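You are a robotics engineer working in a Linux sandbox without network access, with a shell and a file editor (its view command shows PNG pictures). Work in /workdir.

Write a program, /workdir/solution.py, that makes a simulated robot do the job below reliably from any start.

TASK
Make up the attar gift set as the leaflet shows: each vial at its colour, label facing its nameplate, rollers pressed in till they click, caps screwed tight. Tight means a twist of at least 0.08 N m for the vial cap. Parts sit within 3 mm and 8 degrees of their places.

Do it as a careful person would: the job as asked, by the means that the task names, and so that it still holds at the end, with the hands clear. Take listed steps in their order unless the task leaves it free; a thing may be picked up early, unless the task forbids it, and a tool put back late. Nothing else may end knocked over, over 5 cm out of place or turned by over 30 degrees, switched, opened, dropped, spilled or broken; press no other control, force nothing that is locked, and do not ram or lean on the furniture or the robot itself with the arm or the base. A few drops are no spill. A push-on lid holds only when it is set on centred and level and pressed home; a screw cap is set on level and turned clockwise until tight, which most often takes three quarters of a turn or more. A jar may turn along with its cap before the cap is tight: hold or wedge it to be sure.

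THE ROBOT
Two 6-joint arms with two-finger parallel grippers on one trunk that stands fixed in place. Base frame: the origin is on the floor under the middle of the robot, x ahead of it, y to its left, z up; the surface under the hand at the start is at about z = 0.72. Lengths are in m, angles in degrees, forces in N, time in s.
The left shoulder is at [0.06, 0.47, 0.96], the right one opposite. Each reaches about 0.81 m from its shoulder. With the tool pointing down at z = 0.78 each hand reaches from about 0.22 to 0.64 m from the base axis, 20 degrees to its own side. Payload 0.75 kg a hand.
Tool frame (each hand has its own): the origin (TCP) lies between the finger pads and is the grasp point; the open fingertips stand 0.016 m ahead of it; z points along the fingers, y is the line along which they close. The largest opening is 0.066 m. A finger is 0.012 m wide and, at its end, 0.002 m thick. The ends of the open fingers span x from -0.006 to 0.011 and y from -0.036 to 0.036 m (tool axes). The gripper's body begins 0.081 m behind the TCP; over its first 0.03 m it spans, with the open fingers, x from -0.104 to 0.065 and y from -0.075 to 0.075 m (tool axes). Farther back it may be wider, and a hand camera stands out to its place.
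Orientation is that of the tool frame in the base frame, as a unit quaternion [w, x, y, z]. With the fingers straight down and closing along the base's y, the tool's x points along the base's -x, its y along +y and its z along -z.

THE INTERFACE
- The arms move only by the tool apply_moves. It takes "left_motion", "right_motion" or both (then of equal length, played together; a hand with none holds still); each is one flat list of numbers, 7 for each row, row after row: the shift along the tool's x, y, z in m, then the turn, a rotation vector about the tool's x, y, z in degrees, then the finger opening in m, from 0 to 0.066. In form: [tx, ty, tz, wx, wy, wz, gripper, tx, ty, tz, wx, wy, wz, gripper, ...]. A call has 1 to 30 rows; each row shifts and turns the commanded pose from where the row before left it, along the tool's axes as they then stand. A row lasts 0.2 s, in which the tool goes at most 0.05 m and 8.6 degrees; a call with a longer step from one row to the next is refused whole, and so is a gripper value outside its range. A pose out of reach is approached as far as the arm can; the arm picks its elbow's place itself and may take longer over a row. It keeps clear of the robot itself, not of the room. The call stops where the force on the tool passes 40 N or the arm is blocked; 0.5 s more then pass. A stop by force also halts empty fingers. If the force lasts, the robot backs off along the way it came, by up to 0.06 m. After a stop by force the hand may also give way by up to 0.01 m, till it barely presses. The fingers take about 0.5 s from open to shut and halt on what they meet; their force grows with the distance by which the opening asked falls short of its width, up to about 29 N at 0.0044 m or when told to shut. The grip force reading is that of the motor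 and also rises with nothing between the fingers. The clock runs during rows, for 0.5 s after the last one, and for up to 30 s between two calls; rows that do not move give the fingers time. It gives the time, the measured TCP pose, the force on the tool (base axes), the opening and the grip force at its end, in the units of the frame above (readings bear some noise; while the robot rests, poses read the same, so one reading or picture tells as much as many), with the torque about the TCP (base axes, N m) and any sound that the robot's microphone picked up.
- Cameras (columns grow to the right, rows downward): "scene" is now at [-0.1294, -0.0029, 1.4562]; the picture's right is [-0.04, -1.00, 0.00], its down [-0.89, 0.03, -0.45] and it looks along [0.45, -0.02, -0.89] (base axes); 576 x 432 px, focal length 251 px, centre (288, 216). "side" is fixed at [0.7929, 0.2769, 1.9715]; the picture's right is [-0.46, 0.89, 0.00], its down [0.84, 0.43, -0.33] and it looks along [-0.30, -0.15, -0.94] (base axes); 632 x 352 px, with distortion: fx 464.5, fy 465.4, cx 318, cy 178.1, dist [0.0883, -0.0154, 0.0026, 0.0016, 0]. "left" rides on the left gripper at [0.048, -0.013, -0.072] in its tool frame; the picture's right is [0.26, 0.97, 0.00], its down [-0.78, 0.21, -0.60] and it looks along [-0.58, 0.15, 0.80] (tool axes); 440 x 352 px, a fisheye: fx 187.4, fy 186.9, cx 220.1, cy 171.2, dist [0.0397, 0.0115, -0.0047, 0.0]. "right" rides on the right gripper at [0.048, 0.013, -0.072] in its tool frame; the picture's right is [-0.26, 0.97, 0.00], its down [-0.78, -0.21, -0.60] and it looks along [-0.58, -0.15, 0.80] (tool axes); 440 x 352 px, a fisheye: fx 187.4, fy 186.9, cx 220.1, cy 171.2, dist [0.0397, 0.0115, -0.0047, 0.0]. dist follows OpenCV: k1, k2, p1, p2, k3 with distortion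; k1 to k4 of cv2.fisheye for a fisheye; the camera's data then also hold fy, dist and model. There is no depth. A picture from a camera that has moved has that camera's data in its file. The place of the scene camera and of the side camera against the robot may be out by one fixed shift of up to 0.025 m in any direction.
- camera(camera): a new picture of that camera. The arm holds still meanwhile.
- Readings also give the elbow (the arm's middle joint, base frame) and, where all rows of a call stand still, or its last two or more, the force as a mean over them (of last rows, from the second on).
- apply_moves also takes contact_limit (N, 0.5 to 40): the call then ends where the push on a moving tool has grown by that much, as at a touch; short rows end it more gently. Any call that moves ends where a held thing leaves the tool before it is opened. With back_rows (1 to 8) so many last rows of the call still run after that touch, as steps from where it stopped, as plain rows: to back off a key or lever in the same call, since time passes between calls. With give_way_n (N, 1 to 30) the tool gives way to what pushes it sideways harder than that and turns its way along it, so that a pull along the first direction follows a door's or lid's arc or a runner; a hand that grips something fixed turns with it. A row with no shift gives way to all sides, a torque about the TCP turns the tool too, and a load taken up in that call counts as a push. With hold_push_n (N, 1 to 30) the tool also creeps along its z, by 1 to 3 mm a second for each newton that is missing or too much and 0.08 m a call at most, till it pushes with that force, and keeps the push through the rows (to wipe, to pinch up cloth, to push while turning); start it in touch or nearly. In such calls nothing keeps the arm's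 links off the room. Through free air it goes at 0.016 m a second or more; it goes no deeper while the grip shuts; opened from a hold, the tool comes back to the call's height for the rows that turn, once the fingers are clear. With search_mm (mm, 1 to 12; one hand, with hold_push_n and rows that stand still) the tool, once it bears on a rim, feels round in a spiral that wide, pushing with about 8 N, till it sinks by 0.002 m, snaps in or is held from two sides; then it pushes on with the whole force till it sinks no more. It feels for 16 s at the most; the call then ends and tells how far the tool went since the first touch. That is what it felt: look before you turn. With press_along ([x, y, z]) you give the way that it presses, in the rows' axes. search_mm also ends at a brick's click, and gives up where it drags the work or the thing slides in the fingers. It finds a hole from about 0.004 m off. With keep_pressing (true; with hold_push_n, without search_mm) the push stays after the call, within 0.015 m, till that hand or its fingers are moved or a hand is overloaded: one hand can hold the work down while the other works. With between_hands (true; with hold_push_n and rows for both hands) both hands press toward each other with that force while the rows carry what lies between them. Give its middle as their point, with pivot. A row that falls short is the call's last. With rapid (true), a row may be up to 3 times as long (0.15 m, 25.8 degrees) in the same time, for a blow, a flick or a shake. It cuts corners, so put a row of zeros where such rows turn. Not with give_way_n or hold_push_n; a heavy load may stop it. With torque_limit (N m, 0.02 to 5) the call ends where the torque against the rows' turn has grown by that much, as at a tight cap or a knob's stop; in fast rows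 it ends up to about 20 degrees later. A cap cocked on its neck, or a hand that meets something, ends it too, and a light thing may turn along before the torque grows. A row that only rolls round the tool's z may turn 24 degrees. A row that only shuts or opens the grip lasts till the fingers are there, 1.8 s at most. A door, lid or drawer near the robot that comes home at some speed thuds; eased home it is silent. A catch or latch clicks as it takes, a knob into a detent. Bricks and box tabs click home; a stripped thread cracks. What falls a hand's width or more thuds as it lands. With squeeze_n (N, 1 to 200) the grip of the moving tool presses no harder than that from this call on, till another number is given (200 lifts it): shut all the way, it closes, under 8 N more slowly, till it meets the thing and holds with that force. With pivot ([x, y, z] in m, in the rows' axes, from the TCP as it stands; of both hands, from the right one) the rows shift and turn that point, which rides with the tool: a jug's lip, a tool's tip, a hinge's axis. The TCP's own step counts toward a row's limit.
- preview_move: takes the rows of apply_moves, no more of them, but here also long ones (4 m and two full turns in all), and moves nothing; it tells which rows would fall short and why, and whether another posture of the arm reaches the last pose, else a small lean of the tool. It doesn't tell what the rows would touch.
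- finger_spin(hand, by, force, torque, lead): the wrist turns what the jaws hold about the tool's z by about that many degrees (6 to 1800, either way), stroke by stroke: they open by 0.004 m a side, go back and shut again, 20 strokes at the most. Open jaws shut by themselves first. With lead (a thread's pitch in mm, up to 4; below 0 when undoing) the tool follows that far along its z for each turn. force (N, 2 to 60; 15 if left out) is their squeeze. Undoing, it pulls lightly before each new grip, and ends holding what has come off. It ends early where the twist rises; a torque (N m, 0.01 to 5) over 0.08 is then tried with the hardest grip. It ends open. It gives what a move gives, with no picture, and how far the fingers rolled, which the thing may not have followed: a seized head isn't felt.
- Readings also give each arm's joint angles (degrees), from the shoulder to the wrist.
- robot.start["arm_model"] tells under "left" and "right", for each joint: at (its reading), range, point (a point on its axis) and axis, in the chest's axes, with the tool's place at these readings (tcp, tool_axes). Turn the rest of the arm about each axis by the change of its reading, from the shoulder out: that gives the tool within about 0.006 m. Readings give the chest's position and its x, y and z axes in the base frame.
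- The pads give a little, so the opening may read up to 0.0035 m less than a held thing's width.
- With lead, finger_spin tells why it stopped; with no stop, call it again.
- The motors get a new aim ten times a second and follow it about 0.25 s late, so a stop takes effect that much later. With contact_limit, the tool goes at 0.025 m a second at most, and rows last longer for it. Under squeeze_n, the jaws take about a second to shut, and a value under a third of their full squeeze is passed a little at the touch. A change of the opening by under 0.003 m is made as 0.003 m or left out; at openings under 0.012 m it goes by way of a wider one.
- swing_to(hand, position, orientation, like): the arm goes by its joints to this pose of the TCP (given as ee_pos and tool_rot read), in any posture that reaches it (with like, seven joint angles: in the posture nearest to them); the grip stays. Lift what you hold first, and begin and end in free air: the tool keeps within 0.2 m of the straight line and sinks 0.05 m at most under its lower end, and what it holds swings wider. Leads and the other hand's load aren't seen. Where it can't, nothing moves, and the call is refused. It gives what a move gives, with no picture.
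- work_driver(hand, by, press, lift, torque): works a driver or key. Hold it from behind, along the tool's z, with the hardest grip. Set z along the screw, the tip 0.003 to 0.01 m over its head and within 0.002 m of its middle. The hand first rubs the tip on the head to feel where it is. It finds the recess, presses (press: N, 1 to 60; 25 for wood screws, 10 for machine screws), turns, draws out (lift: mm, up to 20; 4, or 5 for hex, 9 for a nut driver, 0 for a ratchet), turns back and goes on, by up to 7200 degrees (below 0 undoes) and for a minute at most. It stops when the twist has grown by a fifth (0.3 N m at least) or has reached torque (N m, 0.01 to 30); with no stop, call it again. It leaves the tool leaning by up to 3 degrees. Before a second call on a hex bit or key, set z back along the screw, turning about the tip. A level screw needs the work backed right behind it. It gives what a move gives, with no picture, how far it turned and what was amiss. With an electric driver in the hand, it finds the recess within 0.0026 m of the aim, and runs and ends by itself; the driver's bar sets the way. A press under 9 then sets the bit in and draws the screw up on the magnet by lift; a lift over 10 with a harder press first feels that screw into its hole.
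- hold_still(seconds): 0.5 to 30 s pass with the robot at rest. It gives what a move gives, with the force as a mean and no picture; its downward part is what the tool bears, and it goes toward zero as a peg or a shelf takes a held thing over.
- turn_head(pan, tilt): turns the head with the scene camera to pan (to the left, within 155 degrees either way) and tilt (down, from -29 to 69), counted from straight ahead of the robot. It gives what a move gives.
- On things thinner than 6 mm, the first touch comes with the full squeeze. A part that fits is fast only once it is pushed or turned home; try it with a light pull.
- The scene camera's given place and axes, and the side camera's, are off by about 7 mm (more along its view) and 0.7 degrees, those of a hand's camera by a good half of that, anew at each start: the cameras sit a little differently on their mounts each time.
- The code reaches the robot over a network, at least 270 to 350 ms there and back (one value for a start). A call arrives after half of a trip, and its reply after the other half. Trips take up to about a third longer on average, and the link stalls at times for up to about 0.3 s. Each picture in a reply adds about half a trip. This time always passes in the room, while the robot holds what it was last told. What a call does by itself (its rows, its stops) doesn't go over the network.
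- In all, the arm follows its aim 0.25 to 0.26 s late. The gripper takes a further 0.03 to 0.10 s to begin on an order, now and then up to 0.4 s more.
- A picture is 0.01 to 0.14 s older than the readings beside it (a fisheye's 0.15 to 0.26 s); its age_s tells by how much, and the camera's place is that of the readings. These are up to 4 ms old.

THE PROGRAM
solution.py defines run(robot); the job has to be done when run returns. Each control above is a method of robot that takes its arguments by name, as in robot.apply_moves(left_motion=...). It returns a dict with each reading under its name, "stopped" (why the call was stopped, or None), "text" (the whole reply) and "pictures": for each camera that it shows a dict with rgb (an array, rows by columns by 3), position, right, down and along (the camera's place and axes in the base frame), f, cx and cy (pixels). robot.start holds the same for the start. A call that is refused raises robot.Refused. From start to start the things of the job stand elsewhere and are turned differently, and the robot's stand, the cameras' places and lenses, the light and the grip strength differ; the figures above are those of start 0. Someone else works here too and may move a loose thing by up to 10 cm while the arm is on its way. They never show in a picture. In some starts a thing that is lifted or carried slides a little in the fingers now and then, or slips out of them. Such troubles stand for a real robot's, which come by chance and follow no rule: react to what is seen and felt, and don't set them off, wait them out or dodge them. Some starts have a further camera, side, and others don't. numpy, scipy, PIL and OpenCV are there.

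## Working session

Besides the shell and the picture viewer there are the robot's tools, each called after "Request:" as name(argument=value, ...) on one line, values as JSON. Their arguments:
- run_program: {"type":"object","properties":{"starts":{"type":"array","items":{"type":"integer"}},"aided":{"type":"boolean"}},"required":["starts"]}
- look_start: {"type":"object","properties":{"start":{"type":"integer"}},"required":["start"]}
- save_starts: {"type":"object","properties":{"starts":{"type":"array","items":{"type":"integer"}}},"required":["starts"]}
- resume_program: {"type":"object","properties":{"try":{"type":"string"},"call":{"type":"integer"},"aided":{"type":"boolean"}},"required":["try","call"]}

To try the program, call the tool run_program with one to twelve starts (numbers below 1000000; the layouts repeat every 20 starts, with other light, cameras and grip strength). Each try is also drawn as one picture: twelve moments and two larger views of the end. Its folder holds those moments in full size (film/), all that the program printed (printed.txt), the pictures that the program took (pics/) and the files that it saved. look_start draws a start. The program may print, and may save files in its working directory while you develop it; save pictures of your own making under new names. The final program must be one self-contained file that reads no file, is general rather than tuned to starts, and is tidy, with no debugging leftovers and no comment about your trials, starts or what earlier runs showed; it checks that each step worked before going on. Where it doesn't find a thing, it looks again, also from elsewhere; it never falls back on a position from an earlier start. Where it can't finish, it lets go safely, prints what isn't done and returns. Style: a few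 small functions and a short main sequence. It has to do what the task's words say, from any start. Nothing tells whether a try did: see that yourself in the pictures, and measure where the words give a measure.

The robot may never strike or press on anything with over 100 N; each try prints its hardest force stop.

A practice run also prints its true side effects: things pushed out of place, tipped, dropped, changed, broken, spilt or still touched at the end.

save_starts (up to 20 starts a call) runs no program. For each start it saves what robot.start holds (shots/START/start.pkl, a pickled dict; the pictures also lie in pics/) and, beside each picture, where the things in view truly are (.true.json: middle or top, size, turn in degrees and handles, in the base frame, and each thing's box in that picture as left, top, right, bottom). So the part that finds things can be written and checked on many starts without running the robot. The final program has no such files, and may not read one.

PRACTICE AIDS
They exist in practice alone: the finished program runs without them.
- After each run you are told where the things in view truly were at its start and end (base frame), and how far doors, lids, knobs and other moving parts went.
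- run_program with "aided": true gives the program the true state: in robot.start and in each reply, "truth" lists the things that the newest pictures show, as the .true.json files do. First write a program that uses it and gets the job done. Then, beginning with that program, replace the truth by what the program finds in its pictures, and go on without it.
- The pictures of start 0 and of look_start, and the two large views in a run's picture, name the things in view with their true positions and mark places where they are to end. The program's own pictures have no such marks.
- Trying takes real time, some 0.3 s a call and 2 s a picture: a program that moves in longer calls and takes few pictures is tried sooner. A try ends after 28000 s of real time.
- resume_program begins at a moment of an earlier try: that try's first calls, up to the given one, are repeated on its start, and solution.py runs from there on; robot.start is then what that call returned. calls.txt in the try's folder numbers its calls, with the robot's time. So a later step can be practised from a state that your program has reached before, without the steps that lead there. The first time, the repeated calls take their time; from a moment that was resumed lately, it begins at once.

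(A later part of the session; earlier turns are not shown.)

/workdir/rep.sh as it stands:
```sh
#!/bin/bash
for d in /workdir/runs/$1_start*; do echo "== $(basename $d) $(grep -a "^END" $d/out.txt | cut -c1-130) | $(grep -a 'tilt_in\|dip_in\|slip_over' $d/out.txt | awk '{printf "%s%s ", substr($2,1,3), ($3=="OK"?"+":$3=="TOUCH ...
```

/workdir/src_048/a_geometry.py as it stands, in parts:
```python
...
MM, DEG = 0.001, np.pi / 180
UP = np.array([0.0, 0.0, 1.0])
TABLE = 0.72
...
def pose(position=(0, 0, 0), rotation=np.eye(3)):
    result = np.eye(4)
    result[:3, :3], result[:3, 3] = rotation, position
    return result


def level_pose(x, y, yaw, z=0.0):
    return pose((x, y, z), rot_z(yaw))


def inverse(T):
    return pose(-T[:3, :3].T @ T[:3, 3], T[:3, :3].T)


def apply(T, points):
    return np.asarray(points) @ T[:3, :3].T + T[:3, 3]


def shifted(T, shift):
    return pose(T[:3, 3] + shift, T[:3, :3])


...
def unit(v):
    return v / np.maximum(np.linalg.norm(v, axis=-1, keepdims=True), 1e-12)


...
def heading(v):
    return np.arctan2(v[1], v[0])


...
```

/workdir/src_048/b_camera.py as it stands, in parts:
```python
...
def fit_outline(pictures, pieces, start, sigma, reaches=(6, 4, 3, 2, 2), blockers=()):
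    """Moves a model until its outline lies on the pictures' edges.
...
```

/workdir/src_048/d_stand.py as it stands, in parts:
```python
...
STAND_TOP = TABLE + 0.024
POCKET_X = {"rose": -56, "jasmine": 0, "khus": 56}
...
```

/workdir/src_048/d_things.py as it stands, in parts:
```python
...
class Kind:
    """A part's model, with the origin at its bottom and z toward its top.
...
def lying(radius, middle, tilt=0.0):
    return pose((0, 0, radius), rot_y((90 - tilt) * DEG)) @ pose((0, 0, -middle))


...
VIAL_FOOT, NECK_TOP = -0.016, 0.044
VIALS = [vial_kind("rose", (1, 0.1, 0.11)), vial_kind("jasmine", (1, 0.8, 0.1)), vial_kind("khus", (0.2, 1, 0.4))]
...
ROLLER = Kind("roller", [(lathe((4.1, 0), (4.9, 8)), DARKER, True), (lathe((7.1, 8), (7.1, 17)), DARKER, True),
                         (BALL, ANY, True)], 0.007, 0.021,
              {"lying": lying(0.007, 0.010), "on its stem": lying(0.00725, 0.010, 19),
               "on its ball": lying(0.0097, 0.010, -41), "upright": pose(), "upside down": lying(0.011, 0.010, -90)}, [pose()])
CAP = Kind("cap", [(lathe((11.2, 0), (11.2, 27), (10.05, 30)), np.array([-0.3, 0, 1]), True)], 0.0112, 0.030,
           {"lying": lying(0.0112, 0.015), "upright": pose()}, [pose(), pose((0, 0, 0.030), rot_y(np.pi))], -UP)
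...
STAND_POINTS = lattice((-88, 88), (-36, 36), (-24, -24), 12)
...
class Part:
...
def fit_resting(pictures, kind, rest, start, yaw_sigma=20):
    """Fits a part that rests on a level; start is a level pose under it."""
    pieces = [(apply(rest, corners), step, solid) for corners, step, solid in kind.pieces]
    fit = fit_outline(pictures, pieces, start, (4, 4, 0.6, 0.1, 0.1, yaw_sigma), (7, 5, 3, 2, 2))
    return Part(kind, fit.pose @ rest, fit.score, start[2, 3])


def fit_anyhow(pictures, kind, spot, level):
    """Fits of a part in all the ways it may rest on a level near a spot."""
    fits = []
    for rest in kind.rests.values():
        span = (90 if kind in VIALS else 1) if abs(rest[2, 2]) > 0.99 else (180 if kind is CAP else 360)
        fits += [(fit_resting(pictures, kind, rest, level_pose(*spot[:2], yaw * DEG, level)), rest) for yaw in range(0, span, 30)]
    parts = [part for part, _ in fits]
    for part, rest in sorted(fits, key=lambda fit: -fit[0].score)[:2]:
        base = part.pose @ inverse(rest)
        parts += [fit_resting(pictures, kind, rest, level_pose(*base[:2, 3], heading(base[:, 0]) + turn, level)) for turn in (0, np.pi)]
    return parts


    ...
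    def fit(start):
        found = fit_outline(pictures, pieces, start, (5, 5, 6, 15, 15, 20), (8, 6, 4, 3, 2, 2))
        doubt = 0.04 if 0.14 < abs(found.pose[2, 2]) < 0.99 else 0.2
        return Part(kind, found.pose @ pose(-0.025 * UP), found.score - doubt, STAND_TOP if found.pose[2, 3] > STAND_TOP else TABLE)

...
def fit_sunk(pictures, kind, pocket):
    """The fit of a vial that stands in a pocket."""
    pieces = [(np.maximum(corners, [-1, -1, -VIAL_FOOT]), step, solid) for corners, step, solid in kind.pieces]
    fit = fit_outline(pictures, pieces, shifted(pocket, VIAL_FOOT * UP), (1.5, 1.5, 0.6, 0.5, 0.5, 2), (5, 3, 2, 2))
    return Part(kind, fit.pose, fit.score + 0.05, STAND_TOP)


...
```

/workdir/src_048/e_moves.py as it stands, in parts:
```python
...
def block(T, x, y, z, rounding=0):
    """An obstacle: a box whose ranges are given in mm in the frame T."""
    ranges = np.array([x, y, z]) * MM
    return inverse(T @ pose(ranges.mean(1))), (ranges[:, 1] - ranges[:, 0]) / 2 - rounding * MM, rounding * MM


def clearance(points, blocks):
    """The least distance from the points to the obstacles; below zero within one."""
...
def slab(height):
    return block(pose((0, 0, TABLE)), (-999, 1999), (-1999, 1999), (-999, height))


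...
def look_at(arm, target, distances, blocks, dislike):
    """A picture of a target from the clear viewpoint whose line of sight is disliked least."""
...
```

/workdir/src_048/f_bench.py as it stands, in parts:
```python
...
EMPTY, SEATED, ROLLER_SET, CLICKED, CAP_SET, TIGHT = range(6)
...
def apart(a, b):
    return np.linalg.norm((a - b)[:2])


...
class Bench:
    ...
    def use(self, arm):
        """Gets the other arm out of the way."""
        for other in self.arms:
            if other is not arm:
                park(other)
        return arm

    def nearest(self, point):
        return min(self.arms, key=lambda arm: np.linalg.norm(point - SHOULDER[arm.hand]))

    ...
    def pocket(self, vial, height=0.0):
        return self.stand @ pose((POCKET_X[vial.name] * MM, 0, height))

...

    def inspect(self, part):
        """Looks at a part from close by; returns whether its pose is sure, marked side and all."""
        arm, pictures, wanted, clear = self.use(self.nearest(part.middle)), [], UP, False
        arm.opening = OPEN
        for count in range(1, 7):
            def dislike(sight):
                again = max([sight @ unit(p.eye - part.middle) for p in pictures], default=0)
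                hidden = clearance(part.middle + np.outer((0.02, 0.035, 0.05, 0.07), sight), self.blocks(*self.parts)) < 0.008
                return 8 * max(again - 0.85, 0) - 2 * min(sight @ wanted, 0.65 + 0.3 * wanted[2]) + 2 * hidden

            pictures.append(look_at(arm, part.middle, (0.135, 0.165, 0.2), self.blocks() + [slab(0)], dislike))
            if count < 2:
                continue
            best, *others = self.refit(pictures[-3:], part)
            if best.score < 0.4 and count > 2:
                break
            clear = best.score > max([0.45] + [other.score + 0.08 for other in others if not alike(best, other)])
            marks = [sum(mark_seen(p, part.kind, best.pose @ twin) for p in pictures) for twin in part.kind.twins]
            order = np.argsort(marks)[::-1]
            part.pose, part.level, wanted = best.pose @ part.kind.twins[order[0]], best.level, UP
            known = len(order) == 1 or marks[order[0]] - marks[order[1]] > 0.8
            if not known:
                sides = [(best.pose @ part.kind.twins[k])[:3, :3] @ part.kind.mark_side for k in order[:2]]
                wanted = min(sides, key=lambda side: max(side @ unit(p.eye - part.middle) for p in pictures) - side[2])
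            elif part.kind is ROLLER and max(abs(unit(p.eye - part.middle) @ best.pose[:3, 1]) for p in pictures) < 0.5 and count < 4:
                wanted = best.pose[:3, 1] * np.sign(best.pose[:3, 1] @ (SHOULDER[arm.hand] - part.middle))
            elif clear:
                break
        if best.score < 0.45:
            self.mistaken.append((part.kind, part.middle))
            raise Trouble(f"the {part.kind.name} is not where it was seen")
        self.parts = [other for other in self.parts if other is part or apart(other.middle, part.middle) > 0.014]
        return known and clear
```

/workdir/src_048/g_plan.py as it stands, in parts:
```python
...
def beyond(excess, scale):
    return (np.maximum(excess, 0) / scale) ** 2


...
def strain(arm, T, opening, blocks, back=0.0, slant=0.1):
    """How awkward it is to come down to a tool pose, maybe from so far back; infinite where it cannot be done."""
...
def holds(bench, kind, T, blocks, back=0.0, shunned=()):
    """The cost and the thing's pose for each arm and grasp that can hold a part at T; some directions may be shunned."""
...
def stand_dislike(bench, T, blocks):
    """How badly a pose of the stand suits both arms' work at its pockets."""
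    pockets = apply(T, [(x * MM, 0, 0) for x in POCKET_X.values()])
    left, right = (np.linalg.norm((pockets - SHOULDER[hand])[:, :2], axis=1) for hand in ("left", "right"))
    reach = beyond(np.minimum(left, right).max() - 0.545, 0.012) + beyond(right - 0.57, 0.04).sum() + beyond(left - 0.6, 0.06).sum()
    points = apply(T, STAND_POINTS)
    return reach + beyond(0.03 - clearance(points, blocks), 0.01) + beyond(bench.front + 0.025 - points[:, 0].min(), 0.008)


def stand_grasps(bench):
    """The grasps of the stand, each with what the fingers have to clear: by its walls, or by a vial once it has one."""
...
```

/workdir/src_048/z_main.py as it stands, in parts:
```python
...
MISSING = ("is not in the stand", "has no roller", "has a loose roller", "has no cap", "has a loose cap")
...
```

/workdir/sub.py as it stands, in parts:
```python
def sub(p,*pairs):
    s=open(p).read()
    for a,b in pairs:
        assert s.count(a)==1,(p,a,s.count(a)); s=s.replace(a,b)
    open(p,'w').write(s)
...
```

Request:
run_program(starts=[60,61,62,63,64,65,66,67,68,69], aided=true)

```text
start 60: the program ran to its end; ended at 338 s after 167 calls; force stops 0; side effects: none; picture: runs/049_start60/film.png
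truly, at the start (base frame, m): attar gift stand middle [0.485, 0.002, 0.732], turned 151.0 degrees; rose attar vial middle [0.527, -0.17, 0.75], turned 90.0 degrees; jasmine attar vial middle [0.567, -0.125, 0.75], turned 30.0 degrees; khus attar vial middle [0.291, -0.125, 0.75], turned -87.0 degrees; roller plug middle [0.428, 0.217, 0.727], turned -162.0 degrees; vial cap middle [0.281, 0.079, 0.731], turned 138.0 degrees; roller plug middle [0.479, 0.336, 0.727], turned -47.0 degrees; vial cap middle [0.38, 0.214, 0.731], turned 80.0 degrees; roller plug middle [0.3, 0.26, 0.727], turned -111.0 degrees; vial cap middle [0.446, 0.422, 0.731], turned -178.0 degrees
truly, at the end (base frame, m): attar gift stand middle [0.335, -0.055, 0.732], turned -179.0 degrees; rose attar vial middle [0.391, -0.053, 0.758], turned -178.0 degrees; jasmine attar vial middle [0.335, -0.055, 0.758], turned -178.0 degrees; khus attar vial middle [0.279, -0.055, 0.758], turned -179.0 degrees; roller plug middle [0.428, 0.217, 0.727], turned -162.0 degrees; vial cap middle [0.281, 0.079, 0.731], turned 138.0 degrees; roller plug middle [0.479, 0.336, 0.727], turned -47.0 degrees; vial cap middle [0.38, 0.214, 0.731], turned 80.0 degrees; roller plug middle [0.3, 0.26, 0.727], turned -111.0 degrees; vial cap middle [0.446, 0.422, 0.731], turned -178.0 degrees; new dial middle [0.49, -0.49, 0.727], turned -90.0 degrees; knurled dome nut middle [0.42, -0.74, 0.784], turned -90.0 degrees; minute hand middle [0.439, -0.74, 0.774], turned -90.0 degrees; hour hand middle [0.432, -0.74, 0.765], turned -90.0 degrees; knurled ring nut middle [0.42, -0.74, 0.757], turned -90.0 degrees; stained dial middle [0.42, -0.74, 0.757], turned -90.0 degrees
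bles 0 yaws [1, 1, 0] z [758, 758, 758]

start 61: the program ran to its end; ended at 323 s after 155 calls; force stops 0; side effects: none; picture: runs/049_start61/film.png
truly, at the start (base frame, m): attar gift stand middle [0.475, 0.044, 0.732], turned -45.0 degrees; rose attar vial middle [0.51, -0.096, 0.75], turned -142.0 degrees; jasmine attar vial middle [0.462, -0.224, 0.75], turned -19.0 degrees; khus attar vial middle [0.478, -0.174, 0.75], turned 129.0 degrees; roller plug middle [0.6, 0.071, 0.727], turned -115.0 degrees; vial cap middle [0.272, 0.041, 0.731], turned 58.0 degrees; roller plug middle [0.572, 0.205, 0.727], turned -78.0 degrees; vial cap middle [0.306, 0.203, 0.731], turned 168.0 degrees; roller plug middle [0.372, 0.171, 0.727], turned 130.0 degrees; vial cap middle [0.368, 0.337, 0.731], turned 107.0 degrees; leaflet middle [0.742, -0.054, 0.853], turned -94.0 degrees
truly, at the end (base frame, m): attar gift stand middle [0.341, -0.047, 0.732], turned 0.0 degrees; rose attar vial middle [0.285, -0.047, 0.758], turned 0.0 degrees; jasmine attar vial middle [0.341, -0.047, 0.758], turned 1.0 degrees; khus attar vial middle [0.397, -0.046, 0.758], turned 1.0 degrees; roller plug middle [0.6, 0.071, 0.727], turned -115.0 degrees; vial cap middle [0.272, 0.041, 0.731], turned 58.0 degrees; roller plug middle [0.572, 0.205, 0.727], turned -78.0 degrees; vial cap middle [0.306, 0.203, 0.731], turned 168.0 degrees; roller plug middle [0.372, 0.171, 0.727], turned 130.0 degrees; vial cap middle [0.368, 0.337, 0.731], turned 107.0 degrees; new dial middle [0.49, -0.49, 0.727], turned -90.0 degrees; knurled dome nut middle [0.42, -0.74, 0.784], turned -90.0 degrees; minute hand middle [0.439, -0.74, 0.774], turned -90.0 degrees; hour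 hand middle [0.432, -0.74, 0.765], turned -90.0 degrees; knurled ring nut middle [0.42, -0.74, 0.757], turned -90.0 degrees; stained dial middle [0.42, -0.74, 0.757], turned -90.0 degrees
bles 0 yaws [0, 1, 1] z [758, 758, 758]

start 62: the program ran to its end; ended at 381 s after 191 calls; force stops 0; side effects: none; picture: runs/049_start62/film.png
truly, at the start (base frame, m): attar gift stand middle [0.515, -0.023, 0.732], turned 20.0 degrees; rose attar vial middle [0.613, -0.146, 0.75], turned -65.0 degrees; jasmine attar vial middle [0.541, -0.142, 0.75], turned -63.0 degrees; khus attar vial middle [0.334, -0.106, 0.75], turned 146.0 degrees; roller plug middle [0.33, -0.003, 0.727], turned 86.0 degrees; vial cap middle [0.38, 0.089, 0.731], turned -49.0 degrees; roller plug middle [0.515, 0.103, 0.727], turned 74.0 degrees; vial cap middle [0.412, 0.213, 0.731], turned -153.0 degrees; roller plug middle [0.494, 0.246, 0.727], turned 146.0 degrees; vial cap middle [0.37, 0.142, 0.731], turned 70.0 degrees
truly, at the end (base frame, m): attar gift stand middle [0.396, -0.043, 0.732], turned 93.0 degrees; rose attar vial middle [0.399, -0.098, 0.758], turned 94.0 degrees; jasmine attar vial middle [0.396, -0.042, 0.758], turned 93.0 degrees; khus attar vial middle [0.393, 0.013, 0.758], turned 93.0 degrees; roller plug middle [0.33, -0.003, 0.727], turned 86.0 degrees; vial cap middle [0.38, 0.089, 0.731], turned -49.0 degrees; roller plug middle [0.515, 0.103, 0.727], turned 74.0 degrees; vial cap middle [0.412, 0.213, 0.731], turned -153.0 degrees; roller plug middle [0.494, 0.246, 0.727], turned 146.0 degrees; vial cap middle [0.37, 0.142, 0.731], turned 70.0 degrees; new dial middle [0.54, -0.49, 0.727], turned -90.0 degrees; knurled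 dome nut middle [0.47, -0.74, 0.784], turned -90.0 degrees; minute hand middle [0.489, -0.74, 0.774], turned -90.0 degrees; hour hand middle [0.482, -0.74, 0.765], turned -90.0 degrees; knurled ring nut middle [0.47, -0.74, 0.757], turned -90.0 degrees; stained dial middle [0.47, -0.74, 0.757], turned -90.0 degrees
bles 0 yaws [1, 0, 0] z [758, 758, 758]

start 63: the program ran to its end; ended at 371 s after 196 calls; force stops 0; side effects: none; picture: runs/049_start63/film.png
truly, at the start (base frame, m): attar gift stand middle [0.47, 0.029, 0.732], turned 16.0 degrees; rose attar vial middle [0.435, -0.089, 0.75], turned -83.0 degrees; jasmine attar vial middle [0.495, -0.102, 0.75], turned 66.0 degrees; khus attar vial middle [0.416, -0.166, 0.75], turned -28.0 degrees; roller plug middle [0.455, 0.365, 0.727], turned -12.0 degrees; vial cap middle [0.326, 0.075, 0.731], turned -139.0 degrees; roller plug middle [0.467, 0.265, 0.727], turned 133.0 degrees; vial cap middle [0.4, 0.196, 0.731], turned 109.0 degrees; roller plug middle [0.348, 0.274, 0.727], turned 137.0 degrees; vial cap middle [0.327, 0.204, 0.731], turned 90.0 degrees
truly, at the end (base frame, m): attar gift stand middle [0.34, -0.065, 0.732], turned 37.0 degrees; rose attar vial middle [0.296, -0.098, 0.758], turned 37.0 degrees; jasmine attar vial middle [0.34, -0.064, 0.758], turned 37.0 degrees; khus attar vial middle [0.385, -0.03, 0.758], turned 37.0 degrees; roller plug middle [0.455, 0.365, 0.727], turned -12.0 degrees; vial cap middle [0.326, 0.075, 0.731], turned -139.0 degrees; roller plug middle [0.467, 0.265, 0.727], turned 133.0 degrees; vial cap middle [0.4, 0.196, 0.731], turned 109.0 degrees; roller plug middle [0.348, 0.274, 0.727], turned 137.0 degrees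; vial cap middle [0.327, 0.204, 0.731], turned 90.0 degrees; new dial middle [0.49, -0.49, 0.727], turned -90.0 degrees; knurled dome nut middle [0.42, -0.74, 0.784], turned -90.0 degrees; minute hand middle [0.439, -0.74, 0.774], turned -90.0 degrees; hour hand middle [0.432, -0.74, 0.765], turned -90.0 degrees; knurled ring nut middle [0.42, -0.74, 0.757], turned -90.0 degrees; stained dial middle [0.42, -0.74, 0.757], turned -90.0 degrees
bles 1 yaws [0, 0, 0] z [758, 758, 758]

start 64: the program ran to its end; ended at 315 s after 160 calls; force stops 0; side effects: none; picture: runs/049_start64/film.png
truly, at the start (base frame, m): attar gift stand middle [0.418, 0.071, 0.732], turned 106.0 degrees; rose attar vial middle [0.495, -0.154, 0.75], turned -127.0 degrees; jasmine attar vial middle [0.521, -0.228, 0.75], turned -134.0 degrees; khus attar vial middle [0.426, -0.205, 0.75], turned -69.0 degrees; roller plug middle [0.613, 0.187, 0.727], turned 75.0 degrees; vial cap middle [0.56, 0.116, 0.731], turned -116.0 degrees; roller plug middle [0.579, 0.233, 0.727], turned 65.0 degrees; vial cap middle [0.288, 0.205, 0.731], turned -103.0 degrees; roller plug middle [0.266, 0.145, 0.727], turned 78.0 degrees; vial cap middle [0.379, 0.225, 0.731], turned -125.0 degrees; leaflet middle [0.756, 0.051, 0.853], turned -93.0 degrees
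truly, at the end (base frame, m): attar gift stand middle [0.327, -0.023, 0.732], turned 122.0 degrees; rose attar vial middle [0.357, -0.07, 0.758], turned 122.0 degrees; jasmine attar vial middle [0.327, -0.023, 0.758], turned 122.0 degrees; khus attar vial middle [0.297, 0.024, 0.758], turned 120.0 degrees; roller plug middle [0.613, 0.187, 0.727], turned 75.0 degrees; vial cap middle [0.56, 0.116, 0.731], turned -116.0 degrees; vial cap middle [0.288, 0.205, 0.731], turned -103.0 degrees; vial cap middle [0.379, 0.225, 0.731], turned -125.0 degrees; new dial middle [0.49, -0.49, 0.727], turned -90.0 degrees; knurled dome nut middle [0.42, -0.74, 0.784], turned -90.0 degrees; minute hand middle [0.439, -0.74, 0.774], turned -90.0 degrees; hour hand middle [0.432, -0.74, 0.765], turned -90.0 degrees; knurled ring nut middle [0.42, -0.74, 0.757], turned -90.0 degrees; stained dial middle [0.42, -0.74, 0.757], turned -90.0 degrees; onyx clock case middle [0.414, -0.74, 0.752], turned -90.0 degrees
les 0 yaws [0, 0, -2] z [758, 758, 758]

start 65: the program ran to its end; ended at 1043 s after 494 calls; force stops 0; side effects: none; picture: runs/049_start65/film.png
truly, at the start (base frame, m): attar gift stand middle [0.519, 0.009, 0.732], turned 95.0 degrees; rose attar vial middle [0.502, -0.22, 0.75], turned -153.0 degrees; jasmine attar vial middle [0.563, -0.15, 0.75], turned 93.0 degrees; khus attar vial middle [0.369, -0.1, 0.75], turned -34.0 degrees; roller plug middle [0.307, 0.32, 0.727], turned -55.0 degrees; vial cap middle [0.468, 0.265, 0.731], turned 64.0 degrees; vial cap middle [0.457, 0.342, 0.731], turned -31.0 degrees; roller plug middle [0.523, 0.26, 0.727], turned -174.0 degrees; vial cap middle [0.6, 0.399, 0.731], turned 126.0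 degrees
truly, at the end (base frame, m): attar gift stand middle [0.352, -0.01, 0.732], turned 93.0 degrees; rose attar vial middle [0.356, -0.066, 0.758], turned 93.0 degrees; jasmine attar vial middle [0.353, -0.01, 0.758], turned 93.0 degrees; khus attar vial middle [0.35, 0.045, 0.758], turned 93.0 degrees; roller plug middle [0.307, 0.32, 0.727], turned -55.0 degrees; vial cap middle [0.468, 0.265, 0.731], turned 64.0 degrees; roller plug middle [0.604, 0.164, 0.727], turned -30.0 degrees; vial cap middle [0.457, 0.342, 0.731], turned -31.0 degrees; roller plug middle [0.523, 0.26, 0.727], turned -174.0 degrees; vial cap middle [0.6, 0.399, 0.731], turned 126.0 degrees; new dial middle [0.54, -0.44, 0.727], turned -90.0 degrees; knurled dome nut middle [0.47, -0.69, 0.784], turned -90.0 degrees; minute hand middle [0.49, -0.69, 0.774], turned -90.0 degrees; hour hand middle [0.482, -0.69, 0.765], turned -90.0 degrees; knurled ring nut middle [0.47, -0.69, 0.757], turned -90.0 degrees; stained dial middle [0.47, -0.69, 0.757], turned -90.0 degrees
bles 5 yaws [0, 0, 0] z [758, 758, 758]

start 66: the program ran to its end; ended at 708 s after 351 calls; force stops 0; side effects: none; picture: runs/049_start66/film.png
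truly, at the start (base frame, m): attar gift stand middle [0.504, -0.09, 0.732], turned -27.0 degrees; rose attar vial middle [0.519, -0.312, 0.75], turned -47.0 degrees; jasmine attar vial middle [0.589, -0.197, 0.75], turned 29.0 degrees; khus attar vial middle [0.305, -0.122, 0.75], turned -130.0 degrees; roller plug middle [0.336, 0.088, 0.727], turned -84.0 degrees; vial cap middle [0.341, 0.143, 0.731], turned -57.0 degrees; roller plug middle [0.385, 0.209, 0.727], turned -103.0 degrees; vial cap middle [0.415, 0.153, 0.731], turned 71.0 degrees; roller plug middle [0.544, 0.009, 0.727], turned 32.0 degrees; vial cap middle [0.422, 0.279, 0.731], turned 176.0 degrees; new dial middle [0.49, -0.49, 0.727], turned -90.0 degrees; leaflet middle [0.749, -0.07, 0.853], turned -99.0 degrees
truly, at the end (base frame, m): attar gift stand middle [0.355, -0.013, 0.732], turned -26.0 degrees; rose attar vial middle [0.305, 0.012, 0.758], turned -24.0 degrees; jasmine attar vial middle [0.356, -0.013, 0.758], turned -27.0 degrees; khus attar vial middle [0.405, -0.038, 0.758], turned -28.0 degrees; roller plug middle [0.336, 0.088, 0.727], turned -84.0 degrees; vial cap middle [0.341, 0.143, 0.731], turned -57.0 degrees; roller plug middle [0.385, 0.209, 0.727], turned -103.0 degrees; vial cap middle [0.415, 0.153, 0.731], turned 71.0 degrees; roller plug middle [0.544, 0.009, 0.727], turned 32.0 degrees; vial cap middle [0.422, 0.279, 0.731], turned 176.0 degrees; new dial middle [0.49, -0.49, 0.727], turned -90.0 degrees; knurled dome nut middle [0.42, -0.74, 0.784], turned -90.0 degrees; minute hand middle [0.44, -0.74, 0.774], turned -90.0 degrees; hour hand middle [0.432, -0.74, 0.765], turned -90.0 degrees; knurled ring nut middle [0.42, -0.74, 0.757], turned -90.0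 degrees; stained dial middle [0.42, -0.74, 0.757], turned -90.0 degrees
es 3 yaws [2, -1, -2] z [758, 758, 758]

start 67: the program ran to its end; ended at 299 s after 148 calls; force stops 0; side effects: none; picture: runs/049_start67/film.png
truly, at the start (base frame, m): attar gift stand middle [0.403, -0.007, 0.732], turned -180.0 degrees; rose attar vial middle [0.477, -0.293, 0.75], turned 173.0 degrees; jasmine attar vial middle [0.384, -0.173, 0.75], turned -121.0 degrees; khus attar vial middle [0.26, -0.127, 0.75], turned -56.0 degrees; roller plug middle [0.517, 0.099, 0.727], turned 145.0 degrees; vial cap middle [0.321, 0.139, 0.731], turned 136.0 degrees; vial cap middle [0.357, 0.079, 0.731], turned -29.0 degrees; roller plug middle [0.282, -0.001, 0.727], turned -122.0 degrees; vial cap middle [0.342, 0.284, 0.731], turned -42.0 degrees; new dial middle [0.49, -0.49, 0.727], turned -90.0 degrees
truly, at the end (base frame, m): attar gift stand middle [0.375, -0.08, 0.732], turned 151.0 degrees; rose attar vial middle [0.424, -0.107, 0.758], turned 152.0 degrees; jasmine attar vial middle [0.375, -0.08, 0.758], turned 151.0 degrees; khus attar vial middle [0.326, -0.053, 0.758], turned 149.0 degrees; roller plug middle [0.517, 0.099, 0.727], turned 145.0 degrees; vial cap middle [0.321, 0.139, 0.731], turned 136.0 degrees; vial cap middle [0.357, 0.079, 0.731], turned -29.0 degrees; roller plug middle [0.282, -0.001, 0.727], turned -122.0 degrees; vial cap middle [0.342, 0.284, 0.731], turned -42.0 degrees; new dial middle [0.49, -0.49, 0.727], turned -90.0 degrees; knurled dome nut middle [0.42, -0.74, 0.784], turned -90.0 degrees; minute hand middle [0.44, -0.74, 0.774], turned -90.0 degrees; hour hand middle [0.432, -0.74, 0.765], turned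 -90.0 degrees; knurled ring nut middle [0.42, -0.74, 0.757], turned -90.0 degrees; stained dial middle [0.42, -0.74, 0.757], turned -90.0 degrees; onyx clock case middle [0.414, -0.74, 0.752], turned -90.0 degrees
les 0 yaws [1, 0, -2] z [758, 758, 758]

start 68: the program ran to its end; ended at 301 s after 146 calls; force stops 0; side effects: none; picture: runs/049_start68/film.png
truly, at the start (base frame, m): attar gift stand middle [0.482, 0.092, 0.732], turned -104.0 degrees; rose attar vial middle [0.436, -0.184, 0.75], turned -104.0 degrees; jasmine attar vial middle [0.484, -0.076, 0.75], turned -167.0 degrees; khus attar vial middle [0.325, -0.122, 0.75], turned -46.0 degrees; roller plug middle [0.247, 0.059, 0.727], turned 176.0 degrees; vial cap middle [0.326, 0.135, 0.731], turned -42.0 degrees; roller plug middle [0.391, 0.354, 0.727], turned -90.0 degrees; vial cap middle [0.235, 0.126, 0.731], turned -178.0 degrees; roller plug middle [0.294, -0.01, 0.727], turned -164.0 degrees; vial cap middle [0.314, 0.247, 0.731], turned 72.0 degrees; leaflet middle [0.727, 0.089, 0.853], turned -92.0 degrees
truly, at the end (base frame, m): attar gift stand middle [0.388, -0.032, 0.732], turned -75.0 degrees; rose attar vial middle [0.374, 0.023, 0.758], turned -75.0 degrees; jasmine attar vial middle [0.388, -0.031, 0.758], turned -75.0 degrees; khus attar vial middle [0.403, -0.085, 0.758], turned -76.0 degrees; roller plug middle [0.247, 0.059, 0.727], turned 176.0 degrees; vial cap middle [0.326, 0.135, 0.731], turned -42.0 degrees; roller plug middle [0.391, 0.354, 0.727], turned -90.0 degrees; vial cap middle [0.235, 0.126, 0.731], turned -178.0 degrees; roller plug middle [0.294, -0.01, 0.727], turned -164.0 degrees; vial cap middle [0.314,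 0.247, 0.731], turned 72.0 degrees; new dial middle [0.44, -0.44, 0.727], turned -90.0 degrees; knurled dome nut middle [0.37, -0.69, 0.784], turned -90.0 degrees; minute hand middle [0.389, -0.69, 0.774], turned -90.0 degrees; hour hand middle [0.382, -0.69, 0.765], turned -90.0 degrees; knurled ring nut middle [0.37, -0.69, 0.757], turned -90.0 degrees; stained dial middle [0.37, -0.69, 0.757], turned -90.0 degrees
les 0 yaws [0, 0, -1] z [758, 758, 758]

start 69: the program ran to its end; ended at 344 s after 163 calls; force stops 0; side effects: none; picture: runs/049_start69/film.png
truly, at the start (base frame, m): attar gift stand middle [0.489, 0.013, 0.732], turned -86.0 degrees; rose attar vial middle [0.417, -0.181, 0.75], turned 142.0 degrees; jasmine attar vial middle [0.51, -0.17, 0.75], turned -44.0 degrees; khus attar vial middle [0.309, -0.157, 0.75], turned -20.0 degrees; roller plug middle [0.395, 0.138, 0.727], turned 102.0 degrees; vial cap middle [0.367, 0.057, 0.731], turned 4.0 degrees; roller plug middle [0.415, 0.22, 0.727], turned -123.0 degrees; vial cap middle [0.257, 0.138, 0.731], turned 104.0 degrees; roller plug middle [0.28, -0.045, 0.727], turned 39.0 degrees; vial cap middle [0.4, 0.317, 0.731], turned 41.0 degrees
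truly, at the end (base frame, m): attar gift stand middle [0.36, -0.035, 0.732], turned -42.0 degrees; rose attar vial middle [0.319, 0.003, 0.758], turned -42.0 degrees; jasmine attar vial middle [0.36, -0.034, 0.758], turned -42.0 degrees; khus attar vial middle [0.402, -0.072, 0.758], turned -41.0 degrees; roller plug middle [0.395, 0.138, 0.727], turned 102.0 degrees; vial cap middle [0.367, 0.057, 0.731], turned 4.0 degrees; roller plug middle [0.415, 0.22, 0.727], turned -123.0 degrees; vial cap middle [0.257, 0.138, 0.731], turned 104.0 degrees; roller plug middle [0.28, -0.045, 0.727], turned 39.0 degrees; vial cap middle [0.4, 0.317, 0.731], turned 41.0 degrees; new dial middle [0.44, -0.49, 0.727], turned -90.0 degrees; knurled dome nut middle [0.37, -0.74, 0.784], turned -90.0 degrees; minute hand middle [0.389, -0.74, 0.774], turned -90.0 degrees; hour hand middle [0.382, -0.74, 0.765], turned -90.0 degrees; knurled ring nut middle [0.37, -0.74, 0.757], turned -90.0 degrees; stained dial middle [0.37, -0.74, 0.757], turned -90.0 degrees
bles 0 yaws [0, 0, 1] z [758, 758, 758]
```

```bash
cd /workdir && ./rep.sh 049 | cut -c1-200; for s in 65 66; do echo; grep -a -v "edge out" runs/049_start$s/out.txt | grep -a -B3 "TROUBLE" | sed 's/  */ /g' | cut -c1-150; done
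```

```text
== 049_start60 END [1, 1, 1] troubles 0 yaws [1, 1, 0] z [758, 758, 758] | ros+ jas+ khu+ | turns 
== 049_start61 END [1, 1, 1] troubles 0 yaws [0, 1, 1] z [758, 758, 758] | ros+ jas+ khu+ | turns 
== 049_start62 END [1, 1, 1] troubles 0 yaws [1, 0, 0] z [758, 758, 758] | ros+ jas+ khu+ | turns 
== 049_start63 END [1, 1, 1] troubles 1 yaws [0, 0, 0] z [758, 758, 758] | ros+ jas+ khu+ | turns 
TROUBLE n39 the arm was stopped on its way
== 049_start64 END [1, 1, 1] troubles 0 yaws [0, 0, -2] z [758, 758, 758] | ros+ jas+ khu+ | turns 
== 049_start65 END [1, 1, 1] troubles 5 yaws [0, 0, 0] z [758, 758, 758] | ros+ jas+ khu+ | turns 
TROUBLE n33 the stand is not where it was seen
TROUBLE n166 the hand was stopped or lost what it held
TROUBLE n261 the arm was stopped on its way
TROUBLE n359 the arm was stopped on its way
TROUBLE n405 the arm was stopped on its way
== 049_start66 END [1, 1, 1] troubles 3 yaws [2, -1, -2] z [758, 758, 758] | ros+ jas+ khu+ | turns 
TROUBLE n42 the hand was stopped or lost what it held
TROUBLE n90 the arm was stopped on its way
TROUBLE n227 the arm was stopped on its way
== 049_start67 END [1, 1, 1] troubles 0 yaws [1, 0, -2] z [758, 758, 758] | ros+ jas+ khu+ | turns 
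== 049_start68 END [1, 1, 1] troubles 0 yaws [0, 0, -1] z [758, 758, 758] | ros+ jas+ khu+ | turns 
== 049_start69 END [1, 1, 1] troubles 0 yaws [0, 0, 1] z [758, 758, 758] | ros+ jas+ khu+ | turns 

PLAN stand left final pitch 24 cost 5.4 [0.52 0.01 0.74] [0.34 0.03 0.74] cam z -0.41 -0.41
 fit(0.96 382 moved 0.6) stand n31 est [521.35 11.9 732. ] tilt 0 yaw 95 true-est [-2.35 -2.9 0. ] tilt 0 yaw 95.0
 fit(0.31 175 moved 17.4) stand n33 est [521.35 11.9 732. ] tilt 0 yaw 95 true-est [-46.35 26.1 0. ] tilt 0 yaw 94.0
TROUBLE n33 the stand is not where it was seen
--
PLAN khus right final pitch 20 cost 0.5 [ 0.37 -0.1 0.72] [0.34 0.09 0.74] cam z 0.34 0.34
 again 0.61 [-0.5 0.51 -0.57]
 [166] stopped in row 6 (right hand): the held thing left the tool
TROUBLE n166 the hand was stopped or lost what it held
--
PLAN khus right final pitch 20 cost 1.4 [ 0.38 -0.1 0.72] [0.36 0.09 0.74] cam z -0.34 -0.34
 again 0.64 [1.05 0.09 0.11]
 [261] stopped in row 8 (right hand): the held thing left the tool
TROUBLE n261 the arm was stopped on its way
--
PLAN khus left final pitch 0 cost 0.0 [0.39 0.12 0.72] [0.35 0.04 0.74] cam z 0.00 -0.00
 again 0.57 [-0.31 -0.53 -0.68]
 [359] stopped in row 7 (left hand): the held thing left the tool
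TROUBLE n359 the arm was stopped on its way
--
PLAN khus left final pitch 55 cost 3.9 [0.4 0.11 0.73] [0.35 0.04 0.74] cam z -0.57 0.82
 again 0.59 [-0.6 -1.25 -0.39]
 [405] stopped in row 7 (left hand): the held thing left the tool
TROUBLE n405 the arm was stopped on its way

 fit(0.99 396 moved 2.0) stand n30 est [508.05 -95.43 732. ] tilt 0 yaw -27 true-est [-4.05 5.43 0. ] tilt 0 yaw -27.0
 fit(0.87 472 moved 1.5) stand n32 est [508.8 -94.13 732. ] tilt 0 yaw -27 true-est [-4.8 4.13 0. ] tilt 0 yaw -27.0
 [42] stopped in row 7 (right hand): the held thing left the tool
TROUBLE n42 the hand was stopped or lost what it held
--
 fit(0.99 386 moved 1.6) stand n75 est [506.06 -97.77 732. ] tilt 0 yaw -27 true-est [-4.06 5.77 0. ] tilt 0 yaw -27.0
 fit(0.88 490 moved 2.2) stand n77 est [507.02 -95.81 732. ] tilt 0 yaw -27 true-est [-5.02 3.81 0. ] tilt 0 yaw -27.0
 [90] stopped in row 6 (right hand): the held thing left the tool
TROUBLE n90 the arm was stopped on its way
--
PLAN khus right final pitch 0 cost 0.0 [ 0.31 -0.12 0.72] [ 0.41 -0.05 0.74] cam z 0.00 -0.00
 again 0.90 [-0.43 0.42 -0.47]
 [227] stopped in row 8 (right hand): the held thing left the tool
TROUBLE n227 the arm was stopped on its way
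```

```bash
cd /workdir && sed -i 's/^INSETS = .*/INSETS = (0.006, 0.004, 0.007)/' src/i_steps.py && awk 'length>120 {print FILENAME":"FNR": "$0}' src/*.py
```

```text
src/d_things.py:31:     return Kind(name, pieces, 0.012, 0.060, rests, [level_pose(0, 0, k * np.pi / 2) for k in range(4)], np.array([0, -1, 0]))
src/d_things.py:41:                "on its ball": lying(0.0097, 0.010, -41), "upright": pose(), "upside down": lying(0.011, 0.010, -90)}, [pose()])
src/d_things.py:81:         fits += [(fit_resting(pictures, kind, rest, level_pose(*spot[:2], yaw * DEG, level)), rest) for yaw in range(0, span, 30)]
src/d_things.py:85:         parts += [fit_resting(pictures, kind, rest, level_pose(*base[:2, 3], heading(base[:, 0]) + turn, level)) for turn in (0, np.pi)]
src/d_things.py:94:         return Part(kind, found.pose @ pose(-0.025 * UP), found.score - doubt, STAND_TOP if found.pose[2, 3] > STAND_TOP else TABLE)
src/d_things.py:116:     """From 1, where a picture shows the label's print or the cap's mouth where the pose T has it, to -1; 0 out of view."""
src/e_moves.py:30: ROBOT = [block(pose((0, 0, TABLE)), (-999, 190), (-999, 999), (-99, 115)), block(pose(), (-130, 135), (-120, 120), (0, 1600))]
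src/e_moves.py:85:         return dislike(unit(apply(T, arm.mount[:3, 3]) - target)) + 0.15 * np.linalg.norm((q - now) * [1, 1, 1, 1, 1, 0.4])
src/f_bench.py:65:     like = {"cap": (blue < 0.17 * red) & (blue < 0.3 * green) & (green > 0.25 * red) & (red > 0.35), "khus": green > 1.2 * red,
src/f_bench.py:174:             parts += [fit_sunk(pictures, kind, self.pocket(vial)) for vial in VIALS if apart(self.pocket(vial)[:3, 3], spot) < 0.02]
src/f_bench.py:236:         arm, blocks = self.use(self.nearest(middle)), self.blocks() + [slab(0), block(self.stand, (-95, 95), (-45, 45), (0, 62))]
src/f_bench.py:261:                 hidden = clearance(part.middle + np.outer((0.02, 0.035, 0.05, 0.07), sight), self.blocks(*self.parts)) < 0.008
src/f_bench.py:278:             elif part.kind is ROLLER and max(abs(unit(p.eye - part.middle) @ best.pose[:3, 1]) for p in pictures) < 0.5 and count < 4:
src/g_plan.py:63:     """The cost and the thing's pose for each arm and grasp that can hold a part at T; some directions may be shunned."""
src/g_plan.py:82:     rests = [kind.rests["lying"] @ twin for twin in (kind.twins if kind in VIALS and fallen else [pose()] * (kind not in VIALS))]
src/g_plan.py:110:     places = holds(bench, part.kind, goal, bench.blocks(part, vial), 0.055 * (part.kind not in VIALS), bench.approaches[vial])
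src/g_plan.py:132:     """How well a part would lie for a grasp after a shift: clear of things, near a shoulder and off the table's edge."""
src/g_plan.py:155:             found.append((cost + strain(arm, last, 0, blocks), arm, shifted(first, -dip * UP), shifted(last, -dip * UP)))
src/g_plan.py:163:     shifts = [bench.stand[:3, :3] @ rot_z(turn * DEG) @ [length, 0, 0] for turn in range(0, 360, 18) for length in (0.025, 0.05, 0.08)]
src/g_plan.py:176:     reach = beyond(np.minimum(left, right).max() - 0.545, 0.012) + beyond(right - 0.57, 0.04).sum() + beyond(left - 0.6, 0.06).sum()
src/g_plan.py:178:     return reach + beyond(0.03 - clearance(points, blocks), 0.01) + beyond(bench.front + 0.025 - points[:, 0].min(), 0.008)
src/g_plan.py:183:     by_vial = [(replace(grasp, pose=inverse(bench.stand) @ bench.pocket(vial, VIAL_FOOT) @ grasp.pose), bench.blocks(vial))
src/h_hands.py:73:     fits = [fit_outline([picture], pieces, shifted(frame, -slide * MM * UP), (1.5, 0.3, rise, 0.5, tilt, 0.7), (5, 3, 2, 2))
src/i_steps.py:29:     picture = look_at(bench.use(arm), bench.stand[:3, 3], (0.17, 0.2, 0.24), bench.blocks() + [slab(0)], lambda sight: -2 * sight[2])
src/i_steps.py:82:     fits = [fit_outline([picture], pieces, start, (spread, spread, 0.2, 0.1, 0.1, 0.1), (4, 3, 2, 2)) for start in starts]
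src/i_steps.py:138:     """Brings the better arm straight above the vial; returns it and its pose with the fingertips so high over the rim."""
src/i_steps.py:267:     """Whether a roller or cap that gave trouble may be on the vial after all: it was lost there, or it cannot be found."""
src/i_steps.py:268:     lost_there = any(arm.part and arm.gap < 0.006 and apart((arm.tool @ arm.held)[:, 3], bench.pocket(vial)[:, 3]) < 0.015
src/z_main.py:36:         print(f"The {vial.name} vial is finished." if stage == TIGHT else f"Not done: the {vial.name} vial {MISSING[stage]}.")
```

```bash
cd /workdir && grep -n "^INSETS" src/i_steps.py && awk 'length>120' src/*.py | wc -l && diff -rq src src_048; cat sub.py
```

```text
4:INSETS = (0.006, 0.004, 0.007)
29
Files src/h_hands.py and src_048/h_hands.py differ
Files src/i_steps.py and src_048/i_steps.py differ
def sub(p,*pairs):
    s=open(p).read()
    for a,b in pairs:
        assert s.count(a)==1,(p,a,s.count(a)); s=s.replace(a,b)
    open(p,'w').write(s)
def between(p,a,b,new):
    s=open(p).read();i=s.index(a);j=s.index(b,i) if b else len(s)
    open(p,'w').write(s[:i]+new+s[j:])
```

```bash
cd /workdir && python - <<'E'
from sub import *
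sub('src/d_things.py',
('''    return Kind(name, pieces, 0.012, 0.060, rests, [level_pose(0, 0, k * np.pi / 2) for k in range(4)], np.array([0, -1, 0]))
''','''    twins = [level_pose(0, 0, k * np.pi / 2) for k in range(4)]
    return Kind(name, pieces, 0.012, 0.060, rests, twins, np.array([0, -1, 0]))
'''),
('''"upright": pose(), "upside down": lying(0.011, 0.010, -90)}, [pose()])''',
 '''"upright": pose(), "upside down": lying(0.011, 0.010, -90)},
              [pose()])'''),
('''    fits = []
    for rest in kind.rests.values():
        span = (90 if kind in VIALS else 1) if abs(rest[2, 2]) > 0.99 else (180 if kind is CAP else 360)
        fits += [(fit_resting(pictures, kind, rest, level_pose(*spot[:2], yaw * DEG, level)), rest) for yaw in range(0, span, 30)]
    parts = [part for part, _ in fits]
    for part, rest in sorted(fits, key=lambda fit: -fit[0].score)[:2]:
        base = part.pose @ inverse(rest)
        parts += [fit_resting(pictures, kind, rest, level_pose(*base[:2, 3], heading(base[:, 0]) + turn, level)) for turn in (0, np.pi)]
''','''    def fit(rest, at, yaw):
        return fit_resting(pictures, kind, rest, level_pose(*at[:2], yaw, level))

    fits = []
    for rest in kind.rests.values():
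        span = (90 if kind in VIALS else 1) if abs(rest[2, 2]) > 0.99 else (180 if kind is CAP else 360)
        fits += [(fit(rest, spot, yaw * DEG), rest) for yaw in range(0, span, 30)]
    parts = [part for part, _ in fits]
    for part, rest in sorted(fits, key=lambda pair: -pair[0].score)[:2]:
        base = part.pose @ inverse(rest)
        parts += [fit(rest, base[:, 3], heading(base[:, 0]) + turn) for turn in (0, np.pi)]
'''),
('''        return Part(kind, found.pose @ pose(-0.025 * UP), found.score - doubt, STAND_TOP if found.pose[2, 3] > STAND_TOP else TABLE)
''','''        level = STAND_TOP if found.pose[2, 3] > STAND_TOP else TABLE
        return Part(kind, found.pose @ pose(-0.025 * UP), found.score - doubt, level)
'''),
('''"""From 1, where a picture shows the label's print or the cap's mouth where the pose T has it, to -1; 0 out of view."""''',
 '''"""Whether the label's print or the cap's mouth shows where the pose T has it: from 1 to -1, and 0 out of view."""'''))
sub('src/e_moves.py',
('(-99, 115)), block(pose(), (-130','(-99, 115)),\n         block(pose(), (-130'),
('''        return dislike(unit(apply(T, arm.mount[:3, 3]) - target)) + 0.15 * np.linalg.norm((q - now) * [1, 1, 1, 1, 1, 0.4])
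''','''        sight = unit(apply(T, arm.mount[:3, 3]) - target)
        return dislike(sight) + 0.15 * np.linalg.norm((q - now) * [1, 1, 1, 1, 1, 0.4])
'''))
sub('src/f_bench.py',
('(red > 0.35), "khus": green > 1.2 * red,','(red > 0.35),\n            "khus": green > 1.2 * red,'),
('''            parts += [fit_sunk(pictures, kind, self.pocket(vial)) for vial in VIALS if apart(self.pocket(vial)[:3, 3], spot) < 0.02]
''','''            parts += [fit_sunk(pictures, kind, T) for T in map(self.pocket, VIALS) if apart(T[:3, 3], spot) < 0.02]
'''),
('''        arm, blocks = self.use(self.nearest(middle)), self.blocks() + [slab(0), block(self.stand, (-95, 95), (-45, 45), (0, 62))]
''','''        arm = self.use(self.nearest(middle))
        blocks = self.blocks() + [slab(0), block(self.stand, (-95, 95), (-45, 45), (0, 62))]
'''),
('''    def inspect(self, part):
''','''    def look_anew(self, arm, part, wanted, pictures):
        """A close picture of a part from about the wanted direction, but not from where the others were taken."""
        def dislike(sight):
            again = max([sight @ unit(p.eye - part.middle) for p in pictures], default=0)
            hidden = clearance(part.middle + np.outer((0.02, 0.035, 0.05, 0.07), sight), fixed) < 0.008
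            return 8 * max(again - 0.85, 0) - 2 * min(sight @ wanted, 0.65 + 0.3 * wanted[2]) + 2 * hidden

        fixed = self.blocks(*self.parts)
        return look_at(arm, part.middle, (0.135, 0.165, 0.2), self.blocks() + [slab(0)], dislike)

    def inspect(self, part):
'''),
('''            def dislike(sight):
                again = max([sight @ unit(p.eye - part.middle) for p in pictures], default=0)
                hidden = clearance(part.middle + np.outer((0.02, 0.035, 0.05, 0.07), sight), self.blocks(*self.parts)) < 0.008
                return 8 * max(again - 0.85, 0) - 2 * min(sight @ wanted, 0.65 + 0.3 * wanted[2]) + 2 * hidden

            pictures.append(look_at(arm, part.middle, (0.135, 0.165, 0.2), self.blocks() + [slab(0)], dislike))
''','''            pictures.append(self.look_anew(arm, part, wanted, pictures))
'''),
('''            if not known:
                sides = [(best.pose @ part.kind.twins[k])[:3, :3] @ part.kind.mark_side for k in order[:2]]
                wanted = min(sides, key=lambda side: max(side @ unit(p.eye - part.middle) for p in pictures) - side[2])
            elif part.kind is ROLLER and max(abs(unit(p.eye - part.middle) @ best.pose[:3, 1]) for p in pictures) < 0.5 and count < 4:
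''','''            sights = unit(np.array([p.eye - part.middle for p in pictures]))
            if not known:
                sides = [(best.pose @ part.kind.twins[k])[:3, :3] @ part.kind.mark_side for k in order[:2]]
                wanted = min(sides, key=lambda side: max(sights @ side) - side[2])
            elif part.kind is ROLLER and max(abs(sights @ best.pose[:3, 1])) < 0.5 and count < 4:
'''))
sub('src/g_plan.py',
('''"""The cost and the thing's pose for each arm and grasp that can hold a part at T; some directions may be shunned."""''',
 '''"""The cost and the part's pose for each arm and grasp that can hold it at T; some directions may be shunned."""'''),
('''    rests = [kind.rests["lying"] @ twin for twin in (kind.twins if kind in VIALS and fallen else [pose()] * (kind not in VIALS))]
    rests += [kind.rests["upright"]] * (kind is not ROLLER)
''','''    sides = (kind.twins if fallen else []) if kind in VIALS else [pose()]
    rests = [kind.rests["lying"] @ side for side in sides] + [kind.rests["upright"]] * (kind is not ROLLER)
'''),
('''    places = holds(bench, part.kind, goal, bench.blocks(part, vial), 0.055 * (part.kind not in VIALS), bench.approaches[vial])
    places = {way: hold for way, hold in places.items() if way[1].pose[2, 0] > (-0.4 if part.kind in VIALS else -0.01)}
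''','''    back, camera_dip = (0, 0.4) if part.kind in VIALS else (0.055, 0.01)
    places = holds(bench, part.kind, goal, bench.blocks(part, vial), back, bench.approaches[vial])
    places = {way: hold for way, hold in places.items() if way[1].pose[2, 0] > -camera_dip}
'''),
('''"""How well a part would lie for a grasp after a shift: clear of things, near a shoulder and off the table's edge."""''',
 '''"""How well a part would lie for a grasp after a shift: clear of things, near a shoulder, off the table's edge."""'''),
('''            found.append((cost + strain(arm, last, 0, blocks), arm, shifted(first, -dip * UP), shifted(last, -dip * UP)))
''','''            cost += strain(arm, last, 0, blocks)
            found.append((cost, arm, shifted(first, -dip * UP), shifted(last, -dip * UP)))
'''),
('@ [length, 0, 0] for turn in range(0, 360, 18)','@ [length, 0, 0]\n              for turn in range(0, 360, 18)'),
('''    reach = beyond(np.minimum(left, right).max() - 0.545, 0.012) + beyond(right - 0.57, 0.04).sum() + beyond(left - 0.6, 0.06).sum()
    points = apply(T, STAND_POINTS)
    return reach + beyond(0.03 - clearance(points, blocks), 0.01) + beyond(bench.front + 0.025 - points[:, 0].min(), 0.008)
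''','''    points = apply(T, STAND_POINTS)
    return (beyond(np.minimum(left, right).max() - 0.545, 0.012)
            + beyond(right - 0.57, 0.04).sum() + beyond(left - 0.6, 0.06).sum()
            + beyond(0.03 - clearance(points, blocks), 0.01) + beyond(bench.front + 0.025 - points[:, 0].min(), 0.008))
'''),
('''    by_vial = [(replace(grasp, pose=inverse(bench.stand) @ bench.pocket(vial, VIAL_FOOT) @ grasp.pose), bench.blocks(vial))
''','''    by_vial = [(replace(grasp, pose=shifted(grasp.pose, (POCKET_X[vial.name] * MM, 0, VIAL_FOOT))), bench.blocks(vial))
'''))
sub('src/h_hands.py',
('''    fits = [fit_outline([picture], pieces, shifted(frame, -slide * MM * UP), (1.5, 0.3, rise, 0.5, tilt, 0.7), (5, 3, 2, 2))
''','''    sigma = (1.5, 0.3, rise, 0.5, tilt, 0.7)
    fits = [fit_outline([picture], pieces, shifted(frame, -slide * MM * UP), sigma, (5, 3, 2, 2))
'''))
sub('src/i_steps.py',
('''    picture = look_at(bench.use(arm), bench.stand[:3, 3], (0.17, 0.2, 0.24), bench.blocks() + [slab(0)], lambda sight: -2 * sight[2])
''','''    blocks = bench.blocks() + [slab(0)]
    picture = look_at(bench.use(arm), bench.stand[:3, 3], (0.17, 0.2, 0.24), blocks, lambda sight: -2 * sight[2])
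'''),
('''    fits = [fit_outline([picture], pieces, start, (spread, spread, 0.2, 0.1, 0.1, 0.1), (4, 3, 2, 2)) for start in starts]
''','''    sigma = (spread, spread, 0.2, 0.1, 0.1, 0.1)
    fits = [fit_outline([picture], pieces, start, sigma, (4, 3, 2, 2)) for start in starts]
'''),
('''"""Brings the better arm straight above the vial; returns it and its pose with the fingertips so high over the rim."""''',
 '''"""Brings the better arm straight above the vial; returns it and its pose with the tips so high over the rim."""'''),
('''"""Whether a roller or cap that gave trouble may be on the vial after all: it was lost there, or it cannot be found."""
    lost_there = any(arm.part and arm.gap < 0.006 and apart((arm.tool @ arm.held)[:, 3], bench.pocket(vial)[:, 3]) < 0.015
                     for arm in bench.arms)
''','''"""Whether a roller or cap that gave trouble may be on the vial after all: it was lost there, or is not found."""
    lost_there = any(apart((arm.tool @ arm.held)[:, 3], bench.pocket(vial)[:, 3]) < 0.015
                     for arm in bench.arms if arm.part and arm.gap < 0.006)
'''))
sub('src/z_main.py',
('''        print(f"The {vial.name} vial is finished." if stage == TIGHT else f"Not done: the {vial.name} vial {MISSING[stage]}.")''',
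'''        name = f"{vial.name} vial"
        print(f"The {name} is finished." if stage == TIGHT else f"Not done: the {name} {MISSING[stage]}.")'''))
E
awk 'length>120 {print FILENAME":"FNR": "$0}' src/*.py; ./dbuild.sh && echo ok
```

```text
ok
```

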